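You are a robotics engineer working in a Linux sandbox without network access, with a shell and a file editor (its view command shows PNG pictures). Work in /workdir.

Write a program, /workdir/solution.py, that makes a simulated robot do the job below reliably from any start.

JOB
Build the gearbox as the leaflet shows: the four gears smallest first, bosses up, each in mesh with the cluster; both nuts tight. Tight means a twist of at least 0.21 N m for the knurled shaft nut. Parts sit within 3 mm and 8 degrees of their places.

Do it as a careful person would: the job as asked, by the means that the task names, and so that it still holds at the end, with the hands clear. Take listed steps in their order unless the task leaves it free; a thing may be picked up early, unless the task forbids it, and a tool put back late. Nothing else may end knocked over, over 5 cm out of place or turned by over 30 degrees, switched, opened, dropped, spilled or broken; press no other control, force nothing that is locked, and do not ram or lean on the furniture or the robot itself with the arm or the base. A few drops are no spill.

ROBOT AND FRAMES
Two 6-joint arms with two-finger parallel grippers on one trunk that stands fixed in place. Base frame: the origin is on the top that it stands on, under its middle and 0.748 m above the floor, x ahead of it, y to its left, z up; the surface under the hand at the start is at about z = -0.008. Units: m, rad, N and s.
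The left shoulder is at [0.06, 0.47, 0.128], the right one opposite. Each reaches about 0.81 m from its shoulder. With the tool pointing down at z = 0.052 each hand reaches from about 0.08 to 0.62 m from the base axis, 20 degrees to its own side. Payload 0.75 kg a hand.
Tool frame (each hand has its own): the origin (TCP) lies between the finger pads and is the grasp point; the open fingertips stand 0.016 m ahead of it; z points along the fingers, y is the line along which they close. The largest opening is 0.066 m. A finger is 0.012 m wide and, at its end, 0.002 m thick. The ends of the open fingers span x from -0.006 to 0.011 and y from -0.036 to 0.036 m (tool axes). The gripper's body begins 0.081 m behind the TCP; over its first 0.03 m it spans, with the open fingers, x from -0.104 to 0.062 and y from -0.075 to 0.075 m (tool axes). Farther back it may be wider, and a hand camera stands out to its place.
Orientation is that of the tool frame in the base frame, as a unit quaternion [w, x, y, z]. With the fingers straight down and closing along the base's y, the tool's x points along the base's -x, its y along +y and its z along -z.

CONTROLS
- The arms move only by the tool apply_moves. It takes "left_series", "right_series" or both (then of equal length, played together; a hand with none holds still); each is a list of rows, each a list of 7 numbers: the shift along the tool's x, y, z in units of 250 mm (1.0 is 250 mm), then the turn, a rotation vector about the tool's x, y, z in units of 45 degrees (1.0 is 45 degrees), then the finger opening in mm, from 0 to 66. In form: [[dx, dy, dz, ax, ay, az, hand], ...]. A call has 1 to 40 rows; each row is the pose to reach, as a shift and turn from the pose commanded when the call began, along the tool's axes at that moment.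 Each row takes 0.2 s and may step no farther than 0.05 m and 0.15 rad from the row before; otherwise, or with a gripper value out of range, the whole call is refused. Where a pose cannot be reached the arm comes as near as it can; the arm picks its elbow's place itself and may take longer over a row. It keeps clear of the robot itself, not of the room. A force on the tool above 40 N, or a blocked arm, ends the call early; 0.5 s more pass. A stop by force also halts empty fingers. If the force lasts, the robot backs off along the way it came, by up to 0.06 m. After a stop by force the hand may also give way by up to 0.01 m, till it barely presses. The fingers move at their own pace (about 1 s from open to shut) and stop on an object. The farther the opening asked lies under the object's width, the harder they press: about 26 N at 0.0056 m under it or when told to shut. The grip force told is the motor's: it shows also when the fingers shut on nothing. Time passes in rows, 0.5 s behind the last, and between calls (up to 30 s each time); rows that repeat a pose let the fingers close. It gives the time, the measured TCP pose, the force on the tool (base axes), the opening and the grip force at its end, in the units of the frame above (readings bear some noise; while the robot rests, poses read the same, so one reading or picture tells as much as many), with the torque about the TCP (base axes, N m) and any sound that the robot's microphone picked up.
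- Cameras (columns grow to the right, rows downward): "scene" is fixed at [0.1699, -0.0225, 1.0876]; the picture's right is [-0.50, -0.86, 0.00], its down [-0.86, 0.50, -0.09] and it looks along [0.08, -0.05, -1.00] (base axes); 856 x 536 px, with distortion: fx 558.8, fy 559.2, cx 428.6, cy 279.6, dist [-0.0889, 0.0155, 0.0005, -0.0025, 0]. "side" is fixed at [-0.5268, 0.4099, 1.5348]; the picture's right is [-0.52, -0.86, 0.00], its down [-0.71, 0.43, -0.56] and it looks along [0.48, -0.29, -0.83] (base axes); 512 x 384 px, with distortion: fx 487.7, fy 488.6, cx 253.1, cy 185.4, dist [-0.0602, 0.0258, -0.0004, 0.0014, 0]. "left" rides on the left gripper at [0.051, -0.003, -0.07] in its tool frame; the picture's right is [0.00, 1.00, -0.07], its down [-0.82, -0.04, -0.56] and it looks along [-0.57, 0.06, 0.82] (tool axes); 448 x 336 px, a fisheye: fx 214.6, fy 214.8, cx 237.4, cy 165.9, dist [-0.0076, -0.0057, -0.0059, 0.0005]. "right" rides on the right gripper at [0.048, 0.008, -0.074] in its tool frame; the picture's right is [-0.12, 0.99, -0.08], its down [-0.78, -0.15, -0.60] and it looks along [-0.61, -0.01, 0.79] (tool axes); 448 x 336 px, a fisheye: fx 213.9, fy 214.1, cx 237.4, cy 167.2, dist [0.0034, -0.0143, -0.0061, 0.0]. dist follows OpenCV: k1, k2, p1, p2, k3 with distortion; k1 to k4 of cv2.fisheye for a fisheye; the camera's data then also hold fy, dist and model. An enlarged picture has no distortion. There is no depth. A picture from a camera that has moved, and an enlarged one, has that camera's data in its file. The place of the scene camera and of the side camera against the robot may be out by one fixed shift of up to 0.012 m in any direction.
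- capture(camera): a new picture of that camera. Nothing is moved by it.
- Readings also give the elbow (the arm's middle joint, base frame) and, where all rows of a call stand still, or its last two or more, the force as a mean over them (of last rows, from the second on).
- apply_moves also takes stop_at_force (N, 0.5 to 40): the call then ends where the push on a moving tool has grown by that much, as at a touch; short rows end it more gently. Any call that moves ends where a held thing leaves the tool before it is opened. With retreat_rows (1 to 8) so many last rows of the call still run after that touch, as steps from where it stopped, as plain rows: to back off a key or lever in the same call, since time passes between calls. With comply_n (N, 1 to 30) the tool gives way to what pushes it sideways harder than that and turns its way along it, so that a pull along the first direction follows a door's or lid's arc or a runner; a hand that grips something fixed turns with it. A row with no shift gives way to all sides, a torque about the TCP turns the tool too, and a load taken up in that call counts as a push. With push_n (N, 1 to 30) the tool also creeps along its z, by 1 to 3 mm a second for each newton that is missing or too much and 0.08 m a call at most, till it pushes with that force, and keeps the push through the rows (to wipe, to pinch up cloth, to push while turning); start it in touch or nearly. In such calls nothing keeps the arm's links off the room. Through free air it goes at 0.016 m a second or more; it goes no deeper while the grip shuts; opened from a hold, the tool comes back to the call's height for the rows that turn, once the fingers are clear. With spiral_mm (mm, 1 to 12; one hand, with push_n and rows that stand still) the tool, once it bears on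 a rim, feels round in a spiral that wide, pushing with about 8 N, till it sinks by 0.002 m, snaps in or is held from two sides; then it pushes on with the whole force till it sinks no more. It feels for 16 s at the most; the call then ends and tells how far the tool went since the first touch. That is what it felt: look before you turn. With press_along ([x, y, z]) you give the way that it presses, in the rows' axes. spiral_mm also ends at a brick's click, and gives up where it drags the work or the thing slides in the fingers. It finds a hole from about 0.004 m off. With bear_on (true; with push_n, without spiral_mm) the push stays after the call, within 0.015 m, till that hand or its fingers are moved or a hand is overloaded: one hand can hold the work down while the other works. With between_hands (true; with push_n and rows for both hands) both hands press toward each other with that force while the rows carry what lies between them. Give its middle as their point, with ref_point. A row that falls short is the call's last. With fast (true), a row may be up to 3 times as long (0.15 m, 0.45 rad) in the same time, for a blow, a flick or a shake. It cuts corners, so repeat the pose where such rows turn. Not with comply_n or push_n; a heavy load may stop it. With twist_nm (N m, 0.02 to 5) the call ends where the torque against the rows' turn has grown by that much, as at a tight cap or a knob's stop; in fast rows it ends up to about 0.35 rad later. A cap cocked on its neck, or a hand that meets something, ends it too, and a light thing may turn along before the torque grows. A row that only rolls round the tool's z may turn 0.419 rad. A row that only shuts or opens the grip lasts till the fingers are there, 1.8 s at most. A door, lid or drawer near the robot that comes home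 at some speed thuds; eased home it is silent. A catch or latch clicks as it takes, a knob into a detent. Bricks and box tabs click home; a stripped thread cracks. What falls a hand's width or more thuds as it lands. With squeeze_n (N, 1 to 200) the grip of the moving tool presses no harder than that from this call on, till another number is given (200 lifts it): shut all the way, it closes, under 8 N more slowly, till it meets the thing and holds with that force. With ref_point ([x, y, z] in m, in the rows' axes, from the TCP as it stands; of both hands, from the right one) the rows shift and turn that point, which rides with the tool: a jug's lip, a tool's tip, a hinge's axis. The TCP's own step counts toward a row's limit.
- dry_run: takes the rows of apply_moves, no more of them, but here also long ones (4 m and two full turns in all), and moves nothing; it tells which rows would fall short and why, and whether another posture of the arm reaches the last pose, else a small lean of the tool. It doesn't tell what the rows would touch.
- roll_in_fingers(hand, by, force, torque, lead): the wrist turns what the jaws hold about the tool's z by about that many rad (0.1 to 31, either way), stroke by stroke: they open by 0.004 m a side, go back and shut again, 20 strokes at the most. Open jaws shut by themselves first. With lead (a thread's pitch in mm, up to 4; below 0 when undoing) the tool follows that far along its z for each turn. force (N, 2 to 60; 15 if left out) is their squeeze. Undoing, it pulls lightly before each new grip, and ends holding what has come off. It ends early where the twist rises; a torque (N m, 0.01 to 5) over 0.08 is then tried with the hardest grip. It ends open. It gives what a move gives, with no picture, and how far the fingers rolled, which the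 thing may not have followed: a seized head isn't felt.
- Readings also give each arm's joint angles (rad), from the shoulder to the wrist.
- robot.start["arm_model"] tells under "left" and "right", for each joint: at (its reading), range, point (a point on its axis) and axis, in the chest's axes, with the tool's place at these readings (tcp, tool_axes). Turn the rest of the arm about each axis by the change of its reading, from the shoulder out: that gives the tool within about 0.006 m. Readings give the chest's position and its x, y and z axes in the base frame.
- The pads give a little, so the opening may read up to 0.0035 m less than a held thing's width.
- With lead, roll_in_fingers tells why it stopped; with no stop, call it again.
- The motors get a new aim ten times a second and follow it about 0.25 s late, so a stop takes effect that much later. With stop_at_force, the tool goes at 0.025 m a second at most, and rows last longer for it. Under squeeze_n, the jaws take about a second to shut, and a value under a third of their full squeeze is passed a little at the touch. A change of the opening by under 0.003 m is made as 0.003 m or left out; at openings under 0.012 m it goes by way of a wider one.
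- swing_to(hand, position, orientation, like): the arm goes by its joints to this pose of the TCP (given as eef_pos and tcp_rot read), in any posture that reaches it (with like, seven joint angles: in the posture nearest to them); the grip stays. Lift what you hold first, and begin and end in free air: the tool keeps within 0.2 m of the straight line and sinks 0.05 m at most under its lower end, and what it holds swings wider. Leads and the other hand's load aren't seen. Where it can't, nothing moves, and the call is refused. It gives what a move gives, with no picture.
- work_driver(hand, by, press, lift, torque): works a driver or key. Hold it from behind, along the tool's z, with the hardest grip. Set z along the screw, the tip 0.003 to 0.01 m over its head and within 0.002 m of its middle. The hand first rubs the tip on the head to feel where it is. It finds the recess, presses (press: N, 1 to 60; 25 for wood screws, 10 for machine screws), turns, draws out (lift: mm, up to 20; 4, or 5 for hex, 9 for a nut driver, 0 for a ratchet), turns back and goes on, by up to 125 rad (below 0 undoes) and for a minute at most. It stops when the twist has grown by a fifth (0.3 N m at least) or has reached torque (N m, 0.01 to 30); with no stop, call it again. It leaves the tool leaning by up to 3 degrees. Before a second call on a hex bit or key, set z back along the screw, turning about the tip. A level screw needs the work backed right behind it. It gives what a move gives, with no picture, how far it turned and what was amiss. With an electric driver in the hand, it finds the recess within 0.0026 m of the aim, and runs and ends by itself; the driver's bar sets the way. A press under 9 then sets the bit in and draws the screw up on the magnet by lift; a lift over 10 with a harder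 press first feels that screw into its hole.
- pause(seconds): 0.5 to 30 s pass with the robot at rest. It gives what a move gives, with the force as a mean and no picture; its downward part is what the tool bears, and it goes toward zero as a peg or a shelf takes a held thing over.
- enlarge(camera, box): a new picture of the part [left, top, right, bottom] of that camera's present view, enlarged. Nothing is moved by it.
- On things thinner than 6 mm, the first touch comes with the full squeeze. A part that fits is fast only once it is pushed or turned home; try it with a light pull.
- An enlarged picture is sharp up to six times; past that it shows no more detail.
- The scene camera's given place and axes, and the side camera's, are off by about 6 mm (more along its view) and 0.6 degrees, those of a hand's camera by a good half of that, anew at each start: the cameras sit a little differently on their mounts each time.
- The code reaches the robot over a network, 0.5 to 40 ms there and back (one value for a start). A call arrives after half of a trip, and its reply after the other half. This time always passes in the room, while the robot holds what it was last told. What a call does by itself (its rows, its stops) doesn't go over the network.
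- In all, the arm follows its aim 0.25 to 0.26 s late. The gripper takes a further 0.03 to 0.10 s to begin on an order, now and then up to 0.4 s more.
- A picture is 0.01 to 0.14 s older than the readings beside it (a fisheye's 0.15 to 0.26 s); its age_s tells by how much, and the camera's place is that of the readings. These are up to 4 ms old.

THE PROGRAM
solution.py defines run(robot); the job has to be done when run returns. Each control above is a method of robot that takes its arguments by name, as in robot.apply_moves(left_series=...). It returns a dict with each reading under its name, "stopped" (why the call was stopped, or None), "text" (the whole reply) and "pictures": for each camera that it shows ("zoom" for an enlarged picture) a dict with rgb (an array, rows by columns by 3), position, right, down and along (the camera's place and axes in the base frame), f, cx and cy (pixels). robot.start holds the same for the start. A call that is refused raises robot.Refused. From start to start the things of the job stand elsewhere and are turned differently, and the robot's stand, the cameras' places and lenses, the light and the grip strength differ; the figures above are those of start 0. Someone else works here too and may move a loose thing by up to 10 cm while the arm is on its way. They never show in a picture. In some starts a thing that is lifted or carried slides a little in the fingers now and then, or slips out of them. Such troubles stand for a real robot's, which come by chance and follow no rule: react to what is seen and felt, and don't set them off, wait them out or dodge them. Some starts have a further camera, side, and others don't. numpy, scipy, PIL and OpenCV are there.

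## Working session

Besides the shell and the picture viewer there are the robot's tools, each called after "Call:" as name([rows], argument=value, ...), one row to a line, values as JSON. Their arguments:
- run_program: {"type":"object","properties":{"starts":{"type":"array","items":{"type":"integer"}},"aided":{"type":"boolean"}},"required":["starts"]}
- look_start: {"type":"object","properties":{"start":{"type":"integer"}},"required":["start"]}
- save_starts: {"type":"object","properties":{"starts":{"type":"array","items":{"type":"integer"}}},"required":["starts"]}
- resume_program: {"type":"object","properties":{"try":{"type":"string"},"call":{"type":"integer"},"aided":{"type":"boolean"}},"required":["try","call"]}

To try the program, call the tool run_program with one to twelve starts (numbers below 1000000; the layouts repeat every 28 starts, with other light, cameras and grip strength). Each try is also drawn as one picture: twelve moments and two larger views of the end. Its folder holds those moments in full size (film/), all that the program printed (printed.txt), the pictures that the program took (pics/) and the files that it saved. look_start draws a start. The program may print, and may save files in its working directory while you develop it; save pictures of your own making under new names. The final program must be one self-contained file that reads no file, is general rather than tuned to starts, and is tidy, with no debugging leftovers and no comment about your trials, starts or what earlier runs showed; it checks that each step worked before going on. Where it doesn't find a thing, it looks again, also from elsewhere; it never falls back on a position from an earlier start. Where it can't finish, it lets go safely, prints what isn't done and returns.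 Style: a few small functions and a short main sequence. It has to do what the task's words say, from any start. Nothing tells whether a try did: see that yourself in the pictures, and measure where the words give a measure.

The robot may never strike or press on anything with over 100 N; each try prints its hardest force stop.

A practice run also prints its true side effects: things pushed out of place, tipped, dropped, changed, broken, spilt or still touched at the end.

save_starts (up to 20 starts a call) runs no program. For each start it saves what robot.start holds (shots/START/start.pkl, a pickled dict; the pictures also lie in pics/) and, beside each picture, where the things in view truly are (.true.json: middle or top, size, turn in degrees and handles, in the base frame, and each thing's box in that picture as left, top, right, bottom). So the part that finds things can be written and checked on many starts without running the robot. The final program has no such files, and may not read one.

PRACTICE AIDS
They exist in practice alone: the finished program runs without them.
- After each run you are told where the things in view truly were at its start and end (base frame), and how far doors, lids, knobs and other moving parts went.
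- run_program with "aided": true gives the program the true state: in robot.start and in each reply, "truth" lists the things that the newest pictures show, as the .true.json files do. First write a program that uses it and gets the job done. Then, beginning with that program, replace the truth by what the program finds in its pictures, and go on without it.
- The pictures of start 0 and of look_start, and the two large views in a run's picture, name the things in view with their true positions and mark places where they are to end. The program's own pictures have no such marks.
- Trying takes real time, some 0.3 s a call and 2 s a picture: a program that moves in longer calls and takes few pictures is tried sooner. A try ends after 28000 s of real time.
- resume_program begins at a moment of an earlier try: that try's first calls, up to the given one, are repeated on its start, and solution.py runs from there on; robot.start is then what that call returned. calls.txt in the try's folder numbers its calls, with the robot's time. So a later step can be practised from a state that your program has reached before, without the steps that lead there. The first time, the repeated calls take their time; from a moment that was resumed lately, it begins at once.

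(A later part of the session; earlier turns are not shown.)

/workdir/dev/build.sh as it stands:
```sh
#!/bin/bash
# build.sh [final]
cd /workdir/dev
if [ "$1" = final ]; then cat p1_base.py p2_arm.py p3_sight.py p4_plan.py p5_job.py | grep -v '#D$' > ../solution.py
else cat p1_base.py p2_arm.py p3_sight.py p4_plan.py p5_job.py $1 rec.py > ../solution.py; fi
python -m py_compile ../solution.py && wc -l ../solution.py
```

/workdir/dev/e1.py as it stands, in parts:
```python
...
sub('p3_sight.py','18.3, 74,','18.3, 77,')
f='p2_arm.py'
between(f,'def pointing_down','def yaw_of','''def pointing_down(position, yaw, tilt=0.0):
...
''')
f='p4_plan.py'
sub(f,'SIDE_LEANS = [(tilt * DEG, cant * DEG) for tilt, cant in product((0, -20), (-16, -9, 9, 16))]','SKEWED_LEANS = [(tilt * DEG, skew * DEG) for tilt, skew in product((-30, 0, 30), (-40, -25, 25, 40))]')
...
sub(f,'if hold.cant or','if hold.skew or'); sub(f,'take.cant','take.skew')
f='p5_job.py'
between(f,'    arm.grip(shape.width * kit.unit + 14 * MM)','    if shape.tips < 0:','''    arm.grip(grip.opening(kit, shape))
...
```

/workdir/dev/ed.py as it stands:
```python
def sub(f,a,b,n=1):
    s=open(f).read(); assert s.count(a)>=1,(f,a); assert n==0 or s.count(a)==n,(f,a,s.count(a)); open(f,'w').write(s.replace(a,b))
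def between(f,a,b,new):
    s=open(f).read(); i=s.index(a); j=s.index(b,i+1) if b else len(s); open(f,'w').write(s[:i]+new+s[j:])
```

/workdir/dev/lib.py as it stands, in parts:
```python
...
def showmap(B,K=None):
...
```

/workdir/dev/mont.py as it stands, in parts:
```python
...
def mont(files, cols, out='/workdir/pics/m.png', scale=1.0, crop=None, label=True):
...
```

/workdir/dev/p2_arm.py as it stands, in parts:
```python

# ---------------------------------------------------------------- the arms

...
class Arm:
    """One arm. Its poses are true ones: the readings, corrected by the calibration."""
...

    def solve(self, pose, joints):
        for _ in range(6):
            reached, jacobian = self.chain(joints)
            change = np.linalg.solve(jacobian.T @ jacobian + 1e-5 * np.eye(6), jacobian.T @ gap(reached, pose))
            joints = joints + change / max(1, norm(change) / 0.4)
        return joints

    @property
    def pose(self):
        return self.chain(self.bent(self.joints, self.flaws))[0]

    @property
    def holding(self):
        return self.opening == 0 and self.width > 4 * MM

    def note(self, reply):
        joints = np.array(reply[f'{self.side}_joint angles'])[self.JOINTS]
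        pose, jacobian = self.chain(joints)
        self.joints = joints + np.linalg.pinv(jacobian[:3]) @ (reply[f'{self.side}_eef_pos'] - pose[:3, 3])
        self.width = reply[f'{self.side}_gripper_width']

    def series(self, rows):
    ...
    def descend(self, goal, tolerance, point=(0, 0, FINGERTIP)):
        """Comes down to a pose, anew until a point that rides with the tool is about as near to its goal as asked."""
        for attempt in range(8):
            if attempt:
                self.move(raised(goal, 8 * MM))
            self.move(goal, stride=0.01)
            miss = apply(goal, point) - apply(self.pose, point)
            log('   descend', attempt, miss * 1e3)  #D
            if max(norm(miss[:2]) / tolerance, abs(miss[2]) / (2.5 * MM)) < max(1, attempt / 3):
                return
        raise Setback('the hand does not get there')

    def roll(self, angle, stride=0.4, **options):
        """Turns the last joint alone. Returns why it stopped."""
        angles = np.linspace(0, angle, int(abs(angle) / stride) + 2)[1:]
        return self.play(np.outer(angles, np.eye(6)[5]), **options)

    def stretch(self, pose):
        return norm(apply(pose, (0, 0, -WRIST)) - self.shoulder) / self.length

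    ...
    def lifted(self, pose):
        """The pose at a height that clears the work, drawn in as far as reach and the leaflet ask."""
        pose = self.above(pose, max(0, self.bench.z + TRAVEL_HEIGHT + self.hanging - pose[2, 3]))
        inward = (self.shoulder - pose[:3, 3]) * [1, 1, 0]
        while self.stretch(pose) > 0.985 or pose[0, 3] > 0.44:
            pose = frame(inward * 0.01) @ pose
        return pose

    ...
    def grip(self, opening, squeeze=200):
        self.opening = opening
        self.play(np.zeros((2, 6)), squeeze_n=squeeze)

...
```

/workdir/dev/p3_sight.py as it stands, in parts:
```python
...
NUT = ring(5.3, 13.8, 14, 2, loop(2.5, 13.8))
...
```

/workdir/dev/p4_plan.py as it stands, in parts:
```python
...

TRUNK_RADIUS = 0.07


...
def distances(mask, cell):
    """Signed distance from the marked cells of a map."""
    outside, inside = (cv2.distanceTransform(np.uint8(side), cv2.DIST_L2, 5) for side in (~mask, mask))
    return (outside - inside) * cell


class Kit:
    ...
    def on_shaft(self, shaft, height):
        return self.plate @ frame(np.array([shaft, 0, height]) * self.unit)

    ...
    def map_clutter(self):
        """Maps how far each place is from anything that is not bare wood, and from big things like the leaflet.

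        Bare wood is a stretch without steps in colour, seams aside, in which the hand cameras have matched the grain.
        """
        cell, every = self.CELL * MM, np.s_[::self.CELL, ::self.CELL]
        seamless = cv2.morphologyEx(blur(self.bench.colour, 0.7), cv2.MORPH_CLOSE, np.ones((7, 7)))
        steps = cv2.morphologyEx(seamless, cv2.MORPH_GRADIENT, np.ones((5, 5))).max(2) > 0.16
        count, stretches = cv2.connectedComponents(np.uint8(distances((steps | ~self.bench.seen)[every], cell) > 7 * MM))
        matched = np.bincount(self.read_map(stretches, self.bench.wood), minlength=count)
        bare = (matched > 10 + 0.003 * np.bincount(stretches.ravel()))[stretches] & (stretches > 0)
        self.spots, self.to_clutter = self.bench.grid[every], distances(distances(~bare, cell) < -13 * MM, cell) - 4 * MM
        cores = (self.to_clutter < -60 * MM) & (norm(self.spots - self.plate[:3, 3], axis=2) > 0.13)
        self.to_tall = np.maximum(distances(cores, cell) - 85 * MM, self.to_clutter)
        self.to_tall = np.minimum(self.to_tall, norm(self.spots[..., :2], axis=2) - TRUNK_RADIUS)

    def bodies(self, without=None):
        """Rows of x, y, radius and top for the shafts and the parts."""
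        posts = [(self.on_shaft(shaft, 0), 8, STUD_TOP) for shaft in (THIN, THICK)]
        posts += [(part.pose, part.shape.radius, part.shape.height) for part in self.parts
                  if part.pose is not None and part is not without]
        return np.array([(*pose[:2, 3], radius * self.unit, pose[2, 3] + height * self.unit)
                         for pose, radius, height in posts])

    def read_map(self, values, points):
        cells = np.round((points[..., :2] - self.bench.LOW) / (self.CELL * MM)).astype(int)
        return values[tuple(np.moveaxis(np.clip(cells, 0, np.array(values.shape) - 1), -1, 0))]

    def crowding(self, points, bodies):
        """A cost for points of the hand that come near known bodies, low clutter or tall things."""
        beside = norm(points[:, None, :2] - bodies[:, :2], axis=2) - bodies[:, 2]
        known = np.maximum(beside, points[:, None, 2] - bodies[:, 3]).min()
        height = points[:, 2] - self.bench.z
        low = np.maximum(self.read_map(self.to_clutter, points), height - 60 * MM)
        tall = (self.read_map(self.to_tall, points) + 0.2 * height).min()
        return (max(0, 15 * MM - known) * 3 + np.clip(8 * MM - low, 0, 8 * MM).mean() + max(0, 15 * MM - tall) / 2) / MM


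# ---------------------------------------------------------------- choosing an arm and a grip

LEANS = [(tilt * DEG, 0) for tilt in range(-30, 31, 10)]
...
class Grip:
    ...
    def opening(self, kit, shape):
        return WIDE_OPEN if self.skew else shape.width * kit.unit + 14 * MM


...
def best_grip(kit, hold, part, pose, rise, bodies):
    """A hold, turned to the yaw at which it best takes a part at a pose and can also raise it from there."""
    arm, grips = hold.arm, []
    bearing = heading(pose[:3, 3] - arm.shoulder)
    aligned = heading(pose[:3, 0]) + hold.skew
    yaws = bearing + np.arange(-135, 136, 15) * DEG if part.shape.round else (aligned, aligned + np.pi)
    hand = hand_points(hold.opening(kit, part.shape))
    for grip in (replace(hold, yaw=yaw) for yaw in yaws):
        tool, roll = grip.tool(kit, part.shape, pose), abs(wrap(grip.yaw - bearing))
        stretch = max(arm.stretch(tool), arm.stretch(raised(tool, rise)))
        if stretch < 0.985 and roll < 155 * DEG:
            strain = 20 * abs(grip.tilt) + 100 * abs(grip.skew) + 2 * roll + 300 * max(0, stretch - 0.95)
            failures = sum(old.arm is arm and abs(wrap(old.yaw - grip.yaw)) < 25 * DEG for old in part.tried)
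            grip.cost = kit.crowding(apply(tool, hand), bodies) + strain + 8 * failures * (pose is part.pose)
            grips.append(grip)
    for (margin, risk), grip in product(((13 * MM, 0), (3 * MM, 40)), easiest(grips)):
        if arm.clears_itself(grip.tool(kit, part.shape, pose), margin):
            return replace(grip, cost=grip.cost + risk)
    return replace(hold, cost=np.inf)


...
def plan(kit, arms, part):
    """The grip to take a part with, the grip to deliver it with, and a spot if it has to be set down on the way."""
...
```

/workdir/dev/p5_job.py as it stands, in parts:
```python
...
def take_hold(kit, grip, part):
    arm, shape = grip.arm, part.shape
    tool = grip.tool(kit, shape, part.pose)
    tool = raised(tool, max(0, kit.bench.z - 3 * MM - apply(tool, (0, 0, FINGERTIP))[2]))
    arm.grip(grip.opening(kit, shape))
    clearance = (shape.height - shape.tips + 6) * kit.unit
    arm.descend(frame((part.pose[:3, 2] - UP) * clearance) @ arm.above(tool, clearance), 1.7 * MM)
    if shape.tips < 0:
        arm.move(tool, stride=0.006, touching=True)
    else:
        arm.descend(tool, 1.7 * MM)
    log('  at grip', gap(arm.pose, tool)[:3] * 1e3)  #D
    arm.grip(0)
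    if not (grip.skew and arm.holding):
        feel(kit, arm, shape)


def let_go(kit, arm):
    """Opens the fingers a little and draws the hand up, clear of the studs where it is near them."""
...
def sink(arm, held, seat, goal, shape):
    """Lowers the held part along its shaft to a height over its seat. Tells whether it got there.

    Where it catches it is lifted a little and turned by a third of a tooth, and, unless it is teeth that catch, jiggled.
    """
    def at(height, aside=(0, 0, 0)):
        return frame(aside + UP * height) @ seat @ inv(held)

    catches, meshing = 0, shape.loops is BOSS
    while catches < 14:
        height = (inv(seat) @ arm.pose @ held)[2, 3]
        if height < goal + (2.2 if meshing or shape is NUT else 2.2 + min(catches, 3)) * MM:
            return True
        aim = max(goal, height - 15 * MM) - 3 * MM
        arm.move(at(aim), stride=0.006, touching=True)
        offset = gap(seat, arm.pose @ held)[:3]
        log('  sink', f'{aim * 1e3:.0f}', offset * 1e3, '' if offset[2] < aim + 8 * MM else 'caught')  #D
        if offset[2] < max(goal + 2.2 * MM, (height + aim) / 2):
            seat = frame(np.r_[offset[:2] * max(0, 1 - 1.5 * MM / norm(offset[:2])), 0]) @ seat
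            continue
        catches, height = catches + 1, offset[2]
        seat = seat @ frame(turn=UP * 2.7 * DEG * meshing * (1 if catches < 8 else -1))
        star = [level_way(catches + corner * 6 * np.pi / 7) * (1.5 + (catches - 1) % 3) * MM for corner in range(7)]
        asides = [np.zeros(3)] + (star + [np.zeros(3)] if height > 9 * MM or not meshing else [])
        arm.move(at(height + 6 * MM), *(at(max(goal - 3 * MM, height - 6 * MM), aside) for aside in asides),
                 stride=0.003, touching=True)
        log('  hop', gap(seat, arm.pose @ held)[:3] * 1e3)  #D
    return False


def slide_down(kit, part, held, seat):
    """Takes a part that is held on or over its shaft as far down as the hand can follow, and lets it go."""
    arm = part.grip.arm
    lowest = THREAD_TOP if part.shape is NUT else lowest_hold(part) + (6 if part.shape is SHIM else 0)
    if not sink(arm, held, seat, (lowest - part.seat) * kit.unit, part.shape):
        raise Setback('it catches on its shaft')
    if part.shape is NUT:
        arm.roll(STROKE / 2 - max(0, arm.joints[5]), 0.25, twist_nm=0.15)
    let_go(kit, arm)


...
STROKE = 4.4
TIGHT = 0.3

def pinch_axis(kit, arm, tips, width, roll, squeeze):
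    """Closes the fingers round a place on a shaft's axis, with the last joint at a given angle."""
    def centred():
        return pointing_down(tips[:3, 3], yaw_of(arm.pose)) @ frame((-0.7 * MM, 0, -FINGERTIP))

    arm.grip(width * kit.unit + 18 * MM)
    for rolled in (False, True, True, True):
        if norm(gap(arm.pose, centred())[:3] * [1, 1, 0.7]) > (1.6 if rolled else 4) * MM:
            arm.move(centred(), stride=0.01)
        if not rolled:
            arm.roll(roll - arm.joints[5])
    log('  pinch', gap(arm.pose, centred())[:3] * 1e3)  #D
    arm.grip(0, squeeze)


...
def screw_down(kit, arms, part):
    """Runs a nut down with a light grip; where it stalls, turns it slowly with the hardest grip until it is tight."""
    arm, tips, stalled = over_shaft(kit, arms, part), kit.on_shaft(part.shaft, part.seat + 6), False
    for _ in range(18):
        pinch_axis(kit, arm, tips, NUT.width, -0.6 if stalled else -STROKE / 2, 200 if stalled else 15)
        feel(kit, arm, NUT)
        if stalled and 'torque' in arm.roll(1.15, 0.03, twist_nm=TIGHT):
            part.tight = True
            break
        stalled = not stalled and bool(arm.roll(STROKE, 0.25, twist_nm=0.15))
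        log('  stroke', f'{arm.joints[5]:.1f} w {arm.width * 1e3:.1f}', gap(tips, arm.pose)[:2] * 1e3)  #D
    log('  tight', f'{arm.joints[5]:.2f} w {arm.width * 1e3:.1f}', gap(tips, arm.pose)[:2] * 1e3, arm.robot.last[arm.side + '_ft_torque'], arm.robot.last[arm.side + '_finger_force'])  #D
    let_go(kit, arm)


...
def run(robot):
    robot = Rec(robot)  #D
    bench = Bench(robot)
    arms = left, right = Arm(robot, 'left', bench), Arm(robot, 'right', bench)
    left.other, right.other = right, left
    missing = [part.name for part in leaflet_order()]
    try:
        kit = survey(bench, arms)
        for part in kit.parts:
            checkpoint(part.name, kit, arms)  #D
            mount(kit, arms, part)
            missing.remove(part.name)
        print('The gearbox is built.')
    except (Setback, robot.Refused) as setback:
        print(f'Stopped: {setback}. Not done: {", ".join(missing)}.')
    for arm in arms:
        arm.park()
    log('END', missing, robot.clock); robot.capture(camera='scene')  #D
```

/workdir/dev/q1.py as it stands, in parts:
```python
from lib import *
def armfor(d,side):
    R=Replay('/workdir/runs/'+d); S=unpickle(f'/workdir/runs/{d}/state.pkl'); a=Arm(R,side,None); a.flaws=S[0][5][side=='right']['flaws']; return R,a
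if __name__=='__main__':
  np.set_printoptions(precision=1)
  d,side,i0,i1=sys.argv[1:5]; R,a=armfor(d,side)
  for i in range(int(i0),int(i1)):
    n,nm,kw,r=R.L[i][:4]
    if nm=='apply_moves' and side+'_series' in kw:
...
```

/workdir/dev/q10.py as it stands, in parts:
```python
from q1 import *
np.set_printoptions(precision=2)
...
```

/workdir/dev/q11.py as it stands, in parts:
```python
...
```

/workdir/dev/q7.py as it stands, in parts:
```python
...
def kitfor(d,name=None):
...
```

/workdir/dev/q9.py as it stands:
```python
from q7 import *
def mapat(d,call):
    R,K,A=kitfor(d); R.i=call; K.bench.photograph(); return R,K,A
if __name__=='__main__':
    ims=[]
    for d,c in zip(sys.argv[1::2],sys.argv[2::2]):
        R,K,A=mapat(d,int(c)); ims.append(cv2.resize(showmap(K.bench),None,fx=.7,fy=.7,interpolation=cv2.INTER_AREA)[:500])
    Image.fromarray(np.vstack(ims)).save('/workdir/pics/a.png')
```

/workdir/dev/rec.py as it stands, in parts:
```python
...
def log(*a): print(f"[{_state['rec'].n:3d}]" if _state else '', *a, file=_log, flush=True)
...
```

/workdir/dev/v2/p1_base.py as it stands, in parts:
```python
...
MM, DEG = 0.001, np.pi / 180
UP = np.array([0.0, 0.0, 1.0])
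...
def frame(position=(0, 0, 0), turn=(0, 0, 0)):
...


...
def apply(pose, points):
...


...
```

View /workdir/pics/a.png

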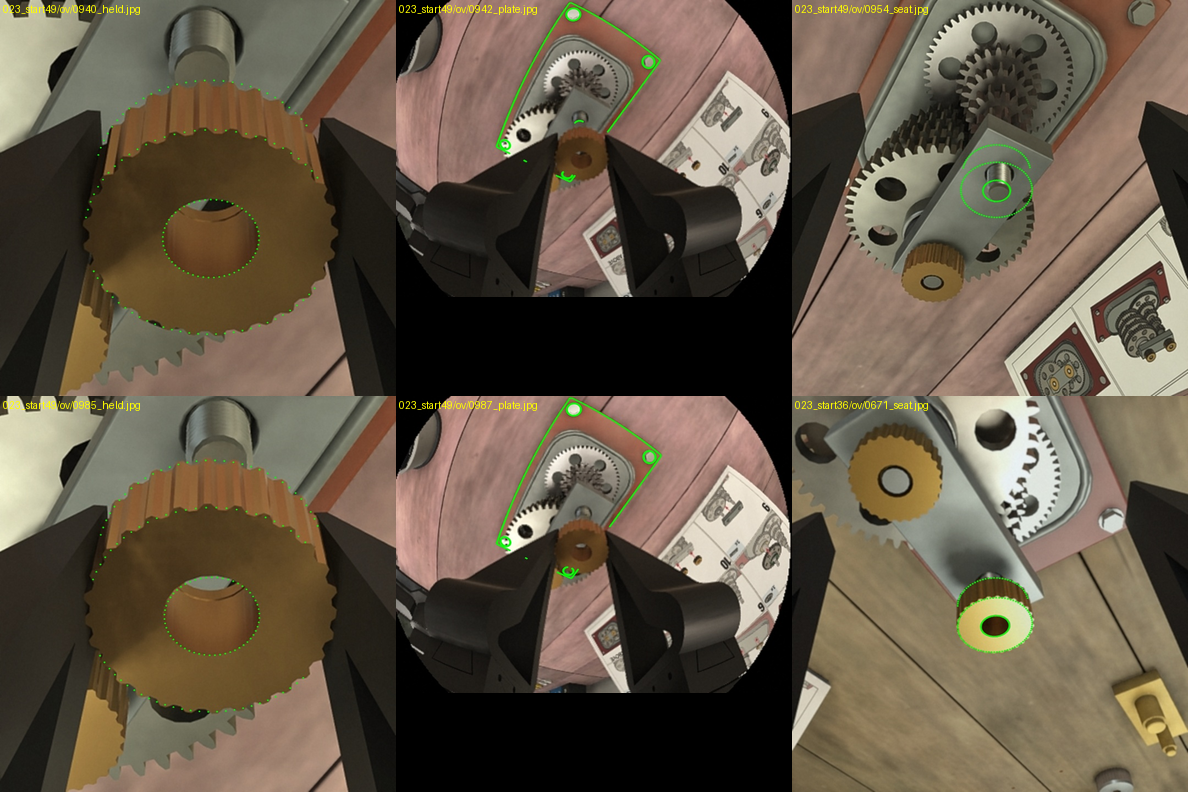

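```bash
cd /workdir/dev && cat > e2.py <<'E'
from ed import *
f='p2_arm.py'
sub(f,'''    @property
    def holding(self):''','''    @property
    def rolled(self):
        """The last joint's angle about the tool's z."""
        return self.joints[5] * np.sign(self.axes[5] @ self.zero_tool[:3, 2])

    @property
    def holding(self):''')
sub(f,'''            if max(norm(miss[:2]) / tolerance''','''            if miss[2] < -6 * MM:
                break
            if max(norm(miss[:2]) / tolerance''')
sub(f,'self.stretch(pose) > 0.985','self.stretch(pose) > 0.96')
f='p4_plan.py'
sub(f,'''            strain = 20 * abs(grip.tilt) + 100 * abs(grip.skew) + 2 * roll + 300 * max(0, stretch - 0.95)
''','''            strain = 20 * abs(grip.tilt) + 100 * abs(grip.skew) + 2 * roll
            strain += np.interp(stretch, (0.92, 0.955, 0.985), (0, 5, 28))
''')
sub(f,'''        self.spots, self.to_clutter = self.bench.grid[every], distances(distances(~bare, cell) < -13 * MM, cell) - 4 * MM
''','''        self.spots, clutter = self.bench.grid[every], distances(~bare, cell) < -13 * MM
        for x, y, radius, _ in self.bodies():
            clutter &= np.hypot(self.spots[..., 0] - x, self.spots[..., 1] - y) > radius + 3 * MM
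        self.to_clutter = distances(clutter, cell) - 4 * MM
''')
sub(f,'from anything that is not bare wood, and from big things like the leaflet.','from what is neither bare wood nor a part, and from big things like the leaflet.')
between(f,'        beside = norm(points[:, None, :2]','# ------','''        beside = norm(points[:, None, :2] - bodies[:, :2], axis=2) - bodies[:, 2]
        known = np.maximum(beside, points[:, None, 2] - bodies[:, 3]).min()
        plate = (abs(apply(inv(self.plate), points) / self.unit - PLATE_BOX[0]) - PLATE_BOX[1]).max(1).min() * self.unit
        height = points[:, 2] - self.bench.z
        low = np.clip(6 * MM - np.maximum(self.read_map(self.to_clutter, points), height - 55 * MM), 0, 12 * MM).mean()
        tall = (self.read_map(self.to_tall, points) + 0.2 * height).min()
        return (3 * max(0, 15 * MM - known) + 4 * max(0, 8 * MM - plate) + 4 * low + max(0, 15 * MM - tall) / 2) / MM


''')
sub(f,'TRUNK_RADIUS = 0.07','TRUNK_RADIUS = 0.07\nPLATE_BOX = (-2, 0, 0), (120, 69, 14)')
f='p5_job.py'
sub(f,'''        seat = seat @ frame(turn=UP * 2.7 * DEG * meshing * (1 if catches < 8 else -1))
''','''        if meshing:
            seat = seat @ frame(turn=UP * (0.38 if catches % 3 else -0.62) * 2 * np.pi / shape.teeth[1])
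''')
sub(f,'turned by a third of a tooth,','turned by part of a tooth,')
sub(f,'max(0, arm.joints[5])','max(0, arm.rolled)'); sub(f,'roll - arm.joints[5]','roll - arm.rolled'); sub(f,'{arm.joints[5]','{arm.rolled',2)
sub(f,"if stalled and 'torque' in arm.roll(1.15, 0.03, twist_nm=TIGHT):","if stalled and all('torque' in arm.roll(angle, 0.03, twist_nm=TIGHT) for angle in (1.0, 0.6)):")
sub(f,'TIGHT = 0.3','TIGHT = 0.27')
sub(f,'''    arm.grip(0)
    if not (grip.skew''','''    arm.grip(0)
    if shape is NUT and not grip.tilt and arm.width > shape.width * kit.unit - 1.8 * MM:
        arm.grip(grip.opening(kit, shape))  # caught by two ridges, it would turn in the fingers
        arm.roll(np.pi / 8)
        arm.grip(0)
    if not (grip.skew''')
sub(f,"log('END', missing, robot.clock);","log('END', missing, robot.clock, __import__('resource').getrusage(0).ru_maxrss // 1024, 'MB');")
E
python e2.py; python undef.py | grep -v "unused local"; cat > q13.py <<'E'
from q7 import *
Arm.clears_itself=lambda *a:True
np.set_printoptions(precision=0)
ims=[]
for d in sys.argv[1:]:
    R,K,A=kitfor(d); K.map_clutter(); ims.append(cv2.resize(showmap(K.bench,K),None,fx=.6,fy=.6,interpolation=cv2.INTER_AREA)[40:420,60:840])
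    for p in K.parts:
        if p.pose is not None: plan(K,A,p)
        p.pose=K.on_shaft(p.shaft,p.seat)
mont(ims,2,'/workdir/pics/a.png')
E
python q13.py 023_start52 023_start36 023_start49 023_start50 | cut -c6-
```

```text
unused globals {'run'}
bronze washer 14 (7 7) left [ 10.   0. -76. -68.] None
spacer collar 14 (7 7) right [ 10.   0. -31.  62.] None
gear cluster 15 (7 8) left [ 20.   0. -75. -68.] None
smallest gear 10 (3 7) right [10.  0. 28. 62.] None
small gear 0 (0 0) right [ 0.  0.  4. 62.] None
large gear 0 (0 0) right [ 0.  0. 66. 62.] None
largest gear 31 (12 20) left [ 30.   0. -56. -85.] None
black shim 20 (8 12) left [ 20.   0. -83. -85.] None
bridge 19 (11 8) left [ 20.   0. 270. 270.] None
first nut 11 (11 0) right [  0.   0. 114.  62.] None
second nut 28 (28 0) right [ 0.  0. 11. 65.] None
bronze washer 17 (7 10) left [ 10.   0. -80. -70.] None
spacer collar 11 (5 7) right [10.  0. 11. 62.] None
gear cluster 1 (1 0) right [ 0.  0. 67. 65.] None
smallest gear 10 (3 7) right [10.  0.  1. 62.] None
small gear 30 (0 0) left [  0.   0. -36. -79.] [132.  82.]
large gear 0 (0 0) right [ 0.  0. 35. 62.] None
largest gear 0 (0 0) right [ 0.  0. 45. 62.] None
black shim 32 (3 1) left [  0.   0. -86. -92.] [153.  61.]
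bridge 33 (23 10) left [ 20.   0. 214. 270.] None
first nut 23 (23 0) right [  0.   0. 184.  62.] None
second nut 0 (0 0) right [ 0.  0. 81. 65.] None
bronze washer 15 (8 7) left [ 10.   0. -73. -63.] None
spacer collar 31 (24 7) right [10.  0. 27. 63.] None
gear cluster 5 (0 5) left [  0.   0. -68. -63.] None
smallest gear 10 (3 7) right [10.  0. 45. 63.] None
small gear 22 (0 22) left [  0.   0. -43.  69.] None
large gear 0 (0 0) right [ 0.  0. 12. 63.] None
largest gear 0 (0 0) right [ 0.  0. 81. 63.] None
black shim 11 (7 4) left [ 10.   0. -82. -81.] None
bridge 28 (25 3) left [  0.   0. 355. 268.] None
first nut 33 (17 16) left [  0.   0. -42. -66.] None
second nut 58 (21 12) right [-20.   0.  -2. -50.] [111. 103.]
bronze washer 21 (15 7) left [ 10.   0.  87. -75.] None
spacer collar 10 (3 7) right [10.  0. 29. 75.] None
gear cluster 0 (0 0) left [  0.   0. -99. -75.] None
smallest gear 21 (3 17) left [ 10.   0. -34.  43.] None
small gear 18 (18 0) right [ 0.  0. 13. 75.] None
large gear 0 (0 0) right [ 0.  0. 79. 75.] None
largest gear 0 (0 0) right [ 0.  0. 32. 75.] None
black shim 3 (2 1) left [  0.   0. -87. -77.] None
bridge 13 (12 1) left [  0.   0. 306. 268.] None
first nut 3 (2 1) left [  0.   0. -49. -77.] None
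second nut 2 (1 2) right [ 0.  0. 64. 77.] None
```

View /workdir/pics/a.png

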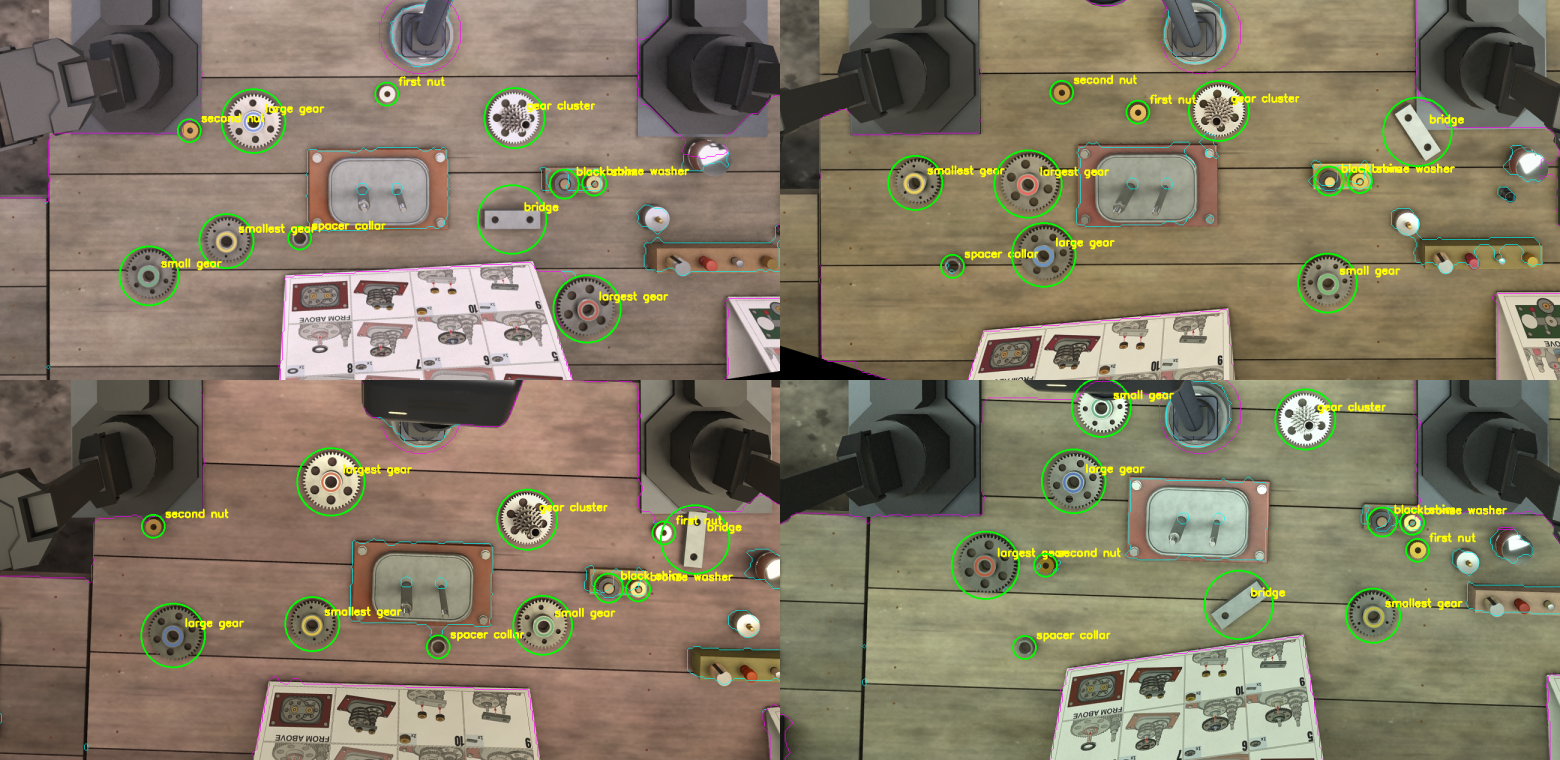

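```bash
cd /workdir/dev && ./build.sh
```

```text
1468 ../solution.py
```

Call:
run_program(starts=[38,39,41,42,61,85,91,103])

```text
start 38: the program ran to its end; ended at 1101 s after 633 calls; force stops 0; side effects: none; picture: runs/024_start38/film.png
truly, at the start (base frame, m): bronze washer middle [0.274, 0.335, 0.031], turned -96.0 degrees; spacer collar middle [0.402, -0.098, 0.002], turned 120.0 degrees; black shim middle [0.271, 0.288, 0.031], turned -93.0 degrees; stepped gear cluster middle [0.258, 0.173, 0.036], turned 57.0 degrees; smallest gear middle [0.353, 0.395, 0.004], turned -176.0 degrees; small gear middle [0.347, -0.223, 0.004], turned -99.0 degrees; large gear middle [0.082, -0.269, 0.004], turned -69.0 degrees; largest gear middle [0.411, -0.389, 0.004], turned -69.0 degrees; bearing bridge middle [0.565, 0.152, 0.001], turned 1.0 degrees; knurled shaft nut middle [0.224, -0.335, 0.002], turned 11.0 degrees; knurled shaft nut middle [0.361, -0.057, 0.002], turned -32.0 degrees; throttle slide middle [0.406, 0.458, 0.033], turned -68.0 degrees; red choke plunger middle [0.408, 0.505, 0.029], turned -93.0 degrees; knurled tower cap middle [0.294, 0.453, 0.01], turned -113.0 degrees; silver pilot jet middle [0.41, 0.553, 0.026], turned -93.0 degrees; brass main jet middle [0.413, 0.601, 0.024], turned -93.0 degrees
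truly, at the end (base frame, m): bronze washer middle [0.272, 0.019, 0.018], turned -81.0 degrees; spacer collar middle [0.269, -0.037, 0.023], turned 16.0 degrees; black shim middle [0.269, -0.037, 0.098], turned -90.0 degrees; stepped gear cluster middle [0.272, 0.019, 0.059], turned 56.0 degrees; smallest gear middle [0.269, -0.037, 0.038], turned -87.0 degrees; small gear middle [0.269, -0.037, 0.054], turned -73.0 degrees; large gear middle [0.269, -0.037, 0.071], turned -87.0 degrees; largest gear middle [0.269, -0.038, 0.088], turned -14.0 degrees; bearing bridge middle [0.271, -0.01, 0.105], turned -94.0 degrees; knurled shaft nut middle [0.269, -0.037, 0.117], turned -70.0 degrees; knurled shaft nut middle [0.272, 0.019, 0.117], turned 166.0 degrees; slide spring middle [0.301, 0.638, 0.008], turned -41.0 degrees; orange air filter middle [0.236, 0.529, 0.018], turned -124.0 degrees; brass main jet middle [0.413, 0.601, 0.024], turned -93.0 degrees; silver pilot jet middle [0.41, 0.553, 0.026], turned -93.0 degrees
The gearbox is built.

start 39: the program ran to its end; ended at 482 s after 246 calls; force stops 0; side effects: none; picture: runs/024_start39/film.png
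truly, at the start (base frame, m): bronze washer middle [0.226, 0.327, 0.03], turned -97.0 degrees; spacer collar middle [0.239, -0.361, 0.001], turned -67.0 degrees; black shim middle [0.22, 0.28, 0.03], turned -97.0 degrees; stepped gear cluster middle [0.069, 0.233, 0.035], turned -173.0 degrees; smallest gear middle [0.344, 0.176, 0.003], turned -10.0 degrees; small gear middle [0.09, -0.232, 0.003], turned -81.0 degrees; large gear middle [0.333, -0.32, 0.003], turned -121.0 degrees; largest gear middle [0.218, -0.246, 0.003], turned -102.0 degrees; bearing bridge middle [0.321, -0.041, 0.0], turned 36.0 degrees; knurled shaft nut middle [0.091, 0.013, 0.001], turned -4.0 degrees; knurled shaft nut middle [0.183, 0.252, 0.001], turned 126.0 degrees; leaflet middle [0.509, -0.002, 0.131], turned -99.0 degrees; throttle slide middle [0.366, 0.437, 0.034], turned -72.0 degrees; knurled tower cap middle [0.306, 0.438, 0.01], turned -58.0 degrees; red choke plunger middle [0.371, 0.487, 0.03], turned -97.0 degrees; silver pilot jet middle [0.377, 0.537, 0.026], turned -97.0 degrees
truly, at the end (base frame, m): bronze washer middle [0.204, 0.013, 0.039], turned -104.0 degrees; spacer collar middle [0.239, -0.361, 0.001], turned -67.0 degrees; black shim middle [0.22, 0.28, 0.03], turned -97.0 degrees; stepped gear cluster middle [0.069, 0.233, 0.035], turned -173.0 degrees; smallest gear middle [0.344, 0.176, 0.003], turned -10.0 degrees; small gear middle [0.09, -0.232, 0.003], turned -81.0 degrees; large gear middle [0.333, -0.32, 0.003], turned -121.0 degrees; largest gear middle [0.218, -0.246, 0.003], turned -102.0 degrees; bearing bridge middle [0.321, -0.041, 0.0], turned 36.0 degrees; knurled shaft nut middle [0.091, 0.013, 0.001], turned -4.0 degrees; knurled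 shaft nut middle [0.191, 0.018, 0.027], turned 40.0 degrees; orange air filter middle [0.218, 0.577, 0.018], turned -53.0 degrees; brass main jet middle [0.383, 0.588, 0.024], turned -97.0 degrees; white plug middle [0.377, -0.745, 0.0], turned -97.0 degrees; slide spring middle [0.335, 0.561, 0.007], turned -102.0 degrees; silver pilot jet middle [0.377, 0.537, 0.026], turned -97.0 degrees
Stopped: the bronze washer could not be put in its place: it is off its seat, and too low to be gripped. Not done: bronze washer, spacer collar, gear cluster, smallest gear, small gear, large gear, largest gear, black shim, bridge, first nut, second nut.

start 41: the program ran to its end; ended at 1007 s after 609 calls; force stops 1, the hardest at 47 N; side effects: none; picture: runs/024_start41/film.png
truly, at the start (base frame, m): bronze washer middle [0.221, 0.214, 0.036], turned -85.0 degrees; spacer collar middle [0.374, -0.138, 0.006], turned 49.0 degrees; black shim middle [0.225, 0.165, 0.036], turned -85.0 degrees; stepped gear cluster middle [0.361, 0.176, 0.041], turned -108.0 degrees; smallest gear middle [0.079, 0.176, 0.008], turned -5.0 degrees; small gear middle [0.094, -0.281, 0.008], turned 174.0 degrees; large gear middle [0.207, -0.36, 0.008], turned 39.0 degrees; largest gear middle [0.339, -0.501, 0.008], turned 74.0 degrees; bearing bridge middle [0.131, 0.0, 0.005], turned -122.0 degrees; knurled shaft nut middle [0.248, -0.496, 0.006], turned 25.0 degrees; knurled shaft nut middle [0.185, -0.224, 0.006], turned -99.0 degrees; throttle slide middle [0.337, 0.346, 0.04], turned -60.0 degrees; knurled tower cap middle [0.252, 0.301, 0.015], turned -127.0 degrees; leaflet middle [0.587, -0.118, 0.133], turned -91.0 degrees; red choke plunger middle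 [0.331, 0.398, 0.036], turned -85.0 degrees; orange air filter middle [0.203, 0.384, 0.024], turned -87.0 degrees
truly, at the end (base frame, m): bronze washer middle [0.262, -0.099, 0.022], turned -100.0 degrees; spacer collar middle [0.267, -0.158, 0.027], turned 82.0 degrees; black shim middle [0.267, -0.158, 0.106], turned -99.0 degrees; stepped gear cluster middle [0.262, -0.099, 0.065], turned -131.0 degrees; smallest gear middle [0.267, -0.158, 0.043], turned -67.0 degrees; small gear middle [0.267, -0.158, 0.06], turned 155.0 degrees; large gear middle [0.267, -0.157, 0.078], turned 35.0 degrees; largest gear middle [0.267, -0.157, 0.095], turned 148.0 degrees; bearing bridge middle [0.265, -0.128, 0.113], turned -85.0 degrees; knurled shaft nut middle [0.262, -0.099, 0.126], turned -120.0 degrees; knurled shaft nut middle [0.267, -0.158, 0.126], turned 111.0 degrees; float chamber lid middle [0.241, 0.828, 0.006], turned -85.0 degrees; blue fuel union middle [0.304, 0.857, 0.005], turned 125.0 degrees; slide spring middle [0.279, 0.533, 0.011], turned -37.0 degrees; brass main jet middle [0.323, 0.502, 0.03], turned -85.0 degrees; leaflet middle [0.473, 0.671, 0.133], turned -85.0 degrees
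The gearbox is built.

start 42: the program crashed; ended at 424 s after 239 calls; force stops 1, the hardest at 40 N; side effects: none; picture: runs/024_start42/film.png
truly, at the start (base frame, m): bronze washer middle [0.265, 0.195, 0.029], turned -91.0 degrees; spacer collar middle [0.36, -0.103, -0.001], turned -12.0 degrees; black shim middle [0.264, 0.145, 0.029], turned -91.0 degrees; stepped gear cluster middle [0.276, 0.028, 0.035], turned 31.0 degrees; smallest gear middle [0.161, -0.343, 0.001], turned -120.0 degrees; small gear middle [0.484, -0.495, 0.001], turned 6.0 degrees; large gear middle [0.465, 0.172, 0.001], turned 146.0 degrees; largest gear middle [0.313, -0.531, 0.001], turned -172.0 degrees; bearing bridge middle [0.163, 0.019, -0.002], turned 63.0 degrees; knurled shaft nut middle [0.377, 0.015, -0.001], turned -131.0 degrees; knurled shaft nut middle [0.401, 0.098, -0.001], turned -95.0 degrees; throttle slide middle [0.393, 0.322, 0.029], turned -66.0 degrees; knurled tower cap middle [0.339, 0.287, 0.007], turned -95.0 degrees; red choke plunger middle [0.393, 0.369, 0.026], turned -91.0 degrees; silver pilot jet middle [0.394, 0.417, 0.023], turned -91.0 degrees; leaflet middle [0.535, -0.209, 0.129], turned -90.0 degrees
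truly, at the end (base frame, m): bronze washer middle [0.275, -0.12, 0.015], turned -96.0 degrees; spacer collar middle [0.274, -0.179, 0.021], turned -117.0 degrees; black shim middle [0.264, 0.145, 0.029], turned -91.0 degrees; stepped gear cluster middle [0.044, -0.324, 0.035], turned -85.0 degrees; smallest gear middle [0.161, -0.343, 0.001], turned -120.0 degrees; small gear middle [0.484, -0.495, 0.001], turned 6.0 degrees; large gear middle [0.465, 0.172, 0.001], turned 146.0 degrees; largest gear middle [0.313, -0.531, 0.001], turned -172.0 degrees; bearing bridge middle [0.163, 0.019, -0.002], turned 63.0 degrees; knurled shaft nut middle [0.377, 0.015, -0.001], turned -131.0 degrees; knurled shaft nut middle [0.401, 0.098, -0.001], turned -95.0 degrees; orange air filter middle [0.238, 0.45, 0.015], turned -98.0 degrees; slide spring middle [0.298, 0.485, 0.006], turned -144.0 degrees
Stopped: the gear cluster could not be put in its place: a pose is out of reach. Not done: gear cluster, smallest gear, small gear, large gear, largest gear, black shim, bridge, first nut, second nut.
Traceback (most recent call last):
  File "solution.py", line 1430, in run
    arm.park()
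    ~~~~~~~~^^
  File "solution.py", line 452, in park
    self.follow(self.route(pointing_down(place, 75 * DEG * self.outward)))
    ~~~~~~~~~~~^^^^^^^^^^^^^^^^^^^^^^^^^^^^^^^^^^^^^^^^^^^^^^^^^^^^^^^^^^^
  File "solution.py", line 380, in follow
    raise Setback(stopped)
<run_path>.Setback: a pose is out of reach

start 61: the program ran to its end; ended at 1063 s after 590 calls; force stops 0; side effects: none; picture: runs/024_start61/film.png
truly, at the start (base frame, m): bronze washer middle [0.307, 0.325, 0.036], turned -95.0 degrees; spacer collar middle [0.418, -0.064, 0.007], turned 95.0 degrees; black shim middle [0.302, 0.278, 0.036], turned -95.0 degrees; stepped gear cluster middle [0.191, 0.149, 0.041], turned -177.0 degrees; smallest gear middle [0.167, -0.114, 0.009], turned 170.0 degrees; small gear middle [0.355, -0.197, 0.009], turned -163.0 degrees; large gear middle [0.463, 0.335, 0.009], turned -130.0 degrees; largest gear middle [0.291, -0.364, 0.009], turned 100.0 degrees; bearing bridge middle [0.416, 0.13, 0.006], turned 6.0 degrees; knurled shaft nut middle [0.19, -0.305, 0.007], turned -174.0 degrees; knurled shaft nut middle [0.405, -0.437, 0.007], turned 90.0 degrees; knurled tower cap middle [0.368, 0.39, 0.015], turned -96.0 degrees; leaflet middle [0.598, -0.027, 0.125], turned -97.0 degrees; throttle slide middle [0.445, 0.444, 0.037], turned -70.0 degrees; orange air filter middle [0.281, 0.504, 0.022], turned -140.0 degrees; red choke plunger middle [0.448, 0.49, 0.033], turned -95.0 degrees
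truly, at the end (base frame, m): bronze washer middle [0.292, 0.009, 0.022], turned -68.0 degrees; spacer collar middle [0.286, -0.047, 0.027], turned 78.0 degrees; black shim middle [0.287, -0.047, 0.103], turned -78.0 degrees; stepped gear cluster middle [0.292, 0.01, 0.064], turned -172.0 degrees; smallest gear middle [0.286, -0.047, 0.043], turned 165.0 degrees; small gear middle [0.286, -0.047, 0.06], turned -139.0 degrees; large gear middle [0.286, -0.047, 0.076], turned 145.0 degrees; largest gear middle [0.286, -0.047, 0.093], turned 138.0 degrees; bearing bridge middle [0.289, -0.018, 0.11], turned -96.0 degrees; knurled shaft nut middle [0.286, -0.047, 0.123], turned 100.0 degrees; knurled shaft nut middle [0.292, 0.01, 0.123], turned 63.0 degrees; orange air filter middle [0.281, 0.504, 0.022], turned -140.0 degrees
The gearbox is built.

start 85: the program ran to its end; ended at 1103 s after 649 calls; force stops 0; side effects: none; picture: runs/024_start85/film.png
truly, at the start (base frame, m): bronze washer middle [0.305, 0.197, 0.03], turned -96.0 degrees; spacer collar middle [0.263, -0.352, 0.002], turned 30.0 degrees; black shim middle [0.3, 0.151, 0.03], turned -96.0 degrees; stepped gear cluster middle [0.135, 0.008, 0.035], turned -16.0 degrees; smallest gear middle [0.577, 0.076, 0.003], turned 163.0 degrees; small gear middle [0.155, -0.346, 0.003], turned -112.0 degrees; large gear middle [0.381, -0.332, 0.003], turned -70.0 degrees; largest gear middle [0.39, -0.487, 0.003], turned 57.0 degrees; bearing bridge middle [0.375, 0.054, 0.001], turned -28.0 degrees; knurled shaft nut middle [0.113, -0.112, 0.002], turned 95.0 degrees; knurled shaft nut middle [0.175, 0.129, 0.002], turned -103.0 degrees; knurled tower cap middle [0.387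, 0.286, 0.01], turned -95.0 degrees; throttle slide middle [0.443, 0.315, 0.032], turned -71.0 degrees; orange air filter middle [0.282, 0.364, 0.018], turned -136.0 degrees; leaflet middle [0.569, -0.196, 0.126], turned -96.0 degrees; red choke plunger middle [0.446, 0.362, 0.029], turned -96.0 degrees
truly, at the end (base frame, m): bronze washer middle [0.289, -0.118, 0.017], turned -74.0 degrees; spacer collar middle [0.283, -0.174, 0.022], turned 60.0 degrees; black shim middle [0.283, -0.174, 0.097], turned -112.0 degrees; stepped gear cluster middle [0.289, -0.118, 0.058], turned -44.0 degrees; smallest gear middle [0.283, -0.174, 0.037], turned 95.0 degrees; small gear middle [0.283, -0.174, 0.054], turned -112.0 degrees; large gear middle [0.284, -0.174, 0.07], turned -104.0 degrees; largest gear middle [0.283, -0.173, 0.087], turned 127.0 degrees; bearing bridge middle [0.286, -0.146, 0.104], turned -96.0 degrees; knurled shaft nut middle [0.283, -0.174, 0.116], turned 132.0 degrees; knurled shaft nut middle [0.289, -0.118, 0.116], turned 2.0 degrees
The gearbox is built.

start 91: the program ran to its end; ended at 1037 s after 761 calls; force stops 0; side effects: none; picture: runs/024_start91/film.png
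truly, at the start (base frame, m): bronze washer middle [0.219, 0.282, 0.032], turned -90.0 degrees; spacer collar middle [0.122, 0.145, 0.003], turned -32.0 degrees; black shim middle [0.219, 0.234, 0.032], turned -90.0 degrees; stepped gear cluster middle [0.212, 0.146, 0.037], turned -97.0 degrees; smallest gear middle [0.297, 0.263, 0.005], turned -59.0 degrees; small gear middle [0.382, -0.429, 0.005], turned 86.0 degrees; large gear middle [0.2, -0.264, 0.005], turned -47.0 degrees; largest gear middle [0.334, -0.218, 0.005], turned 20.0 degrees; bearing bridge middle [0.312, 0.111, 0.002], turned -31.0 degrees; knurled shaft nut middle [0.172, -0.413, 0.003], turned 166.0 degrees; knurled shaft nut middle [0.359, -0.069, 0.003], turned -56.0 degrees; throttle slide middle [0.345, 0.409, 0.035], turned -65.0 degrees; knurled tower cap middle [0.292, 0.359, 0.012], turned -134.0 degrees; red choke plunger middle [0.344, 0.458, 0.031], turned -90.0 degrees; leaflet middle [0.521, 0.046, 0.128], turned -87.0 degrees; silver pilot jet middle [0.344, 0.508, 0.028], turned -90.0 degrees
truly, at the end (base frame, m): bronze washer middle [0.234, -0.033, 0.019], turned -84.0 degrees; spacer collar middle [0.234, -0.091, 0.024], turned -16.0 degrees; black shim middle [0.235, -0.091, 0.1], turned -94.0 degrees; stepped gear cluster middle [0.234, -0.033, 0.061], turned -104.0 degrees; smallest gear middle [0.235, -0.091, 0.039], turned -120.0 degrees; small gear middle [0.234, -0.09, 0.056], turned 154.0 degrees; large gear middle [0.235, -0.09, 0.073], turned -36.0 degrees; largest gear middle [0.235, -0.09, 0.09], turned 46.0 degrees; bearing bridge middle [0.234, -0.062, 0.107], turned -91.0 degrees; knurled shaft nut middle [0.234, -0.091, 0.12], turned -45.0 degrees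; knurled shaft nut middle [0.234, -0.034, 0.12], turned 119.0 degrees; float chamber lid middle [0.252, 0.844, 0.003], turned -42.0 degrees; slide spring middle [0.318, 0.598, 0.01], turned -38.0 degrees; orange air filter middle [0.25, 0.507, 0.02], turned -109.0 degrees; brass main jet middle [0.344, 0.558, 0.026], turned -90.0 degrees; silver pilot jet middle [0.344, 0.508, 0.028], turned -90.0 degrees
The gearbox is built.

start 103: the program ran to its end; ended at 683 s after 336 calls; force stops 0; side effects: none; picture: runs/024_start103/film.png
truly, at the start (base frame, m): bronze washer middle [0.268, 0.175, 0.026], turned -97.0 degrees; spacer collar middle [0.174, -0.353, -0.003], turned 77.0 degrees; black shim middle [0.262, 0.129, 0.026], turned -97.0 degrees; stepped gear cluster middle [0.271, 0.005, 0.031], turned -129.0 degrees; smallest gear middle [0.301, -0.363, -0.001], turned -80.0 degrees; small gear middle [0.456, 0.184, -0.001], turned 91.0 degrees; large gear middle [0.079, -0.315, -0.001], turned -4.0 degrees; largest gear middle [0.153, -0.612, -0.001], turned 80.0 degrees; bearing bridge middle [0.356, 0.087, -0.004], turned -119.0 degrees; knurled shaft nut middle [0.181, -0.478, -0.003], turned -84.0 degrees; knurled shaft nut middle [0.13, -0.191, -0.003], turned -13.0 degrees; leaflet middle [0.505, -0.25, 0.128], turned -94.0 degrees; knurled tower cap middle [0.291, 0.272, 0.005], turned -132.0 degrees; throttle slide middle [0.409, 0.29, 0.028], turned -72.0 degrees; red choke plunger middle [0.413, 0.337, 0.024], turned -97.0 degrees; orange air filter middle [0.329, 0.38, 0.013], turned -105.0 degrees
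truly, at the end (base frame, m): bronze washer middle [0.245, -0.14, 0.013], turned -86.0 degrees; spacer collar middle [0.174, -0.353, -0.003], turned 77.0 degrees; black shim middle [0.262, 0.129, 0.026], turned -97.0 degrees; stepped gear cluster middle [0.271, 0.005, 0.031], turned -129.0 degrees; smallest gear middle [0.293, -0.355, -0.001], turned -79.0 degrees; small gear middle [0.456, 0.184, -0.001], turned 91.0 degrees; large gear middle [0.079, -0.315, -0.001], turned -4.0 degrees; largest gear middle [0.153, -0.612, -0.001], turned 80.0 degrees; bearing bridge middle [0.356, 0.087, -0.004], turned -119.0 degrees; knurled shaft nut middle [0.181, -0.478, -0.003], turned -84.0 degrees; knurled shaft nut middle [0.13, -0.191, -0.003], turned -13.0 degrees
Stopped: the spacer collar could not be put in its place: it is not between the fingers. Not done: spacer collar, gear cluster, smallest gear, small gear, large gear, largest gear, black shim, bridge, first nut, second nut.
```

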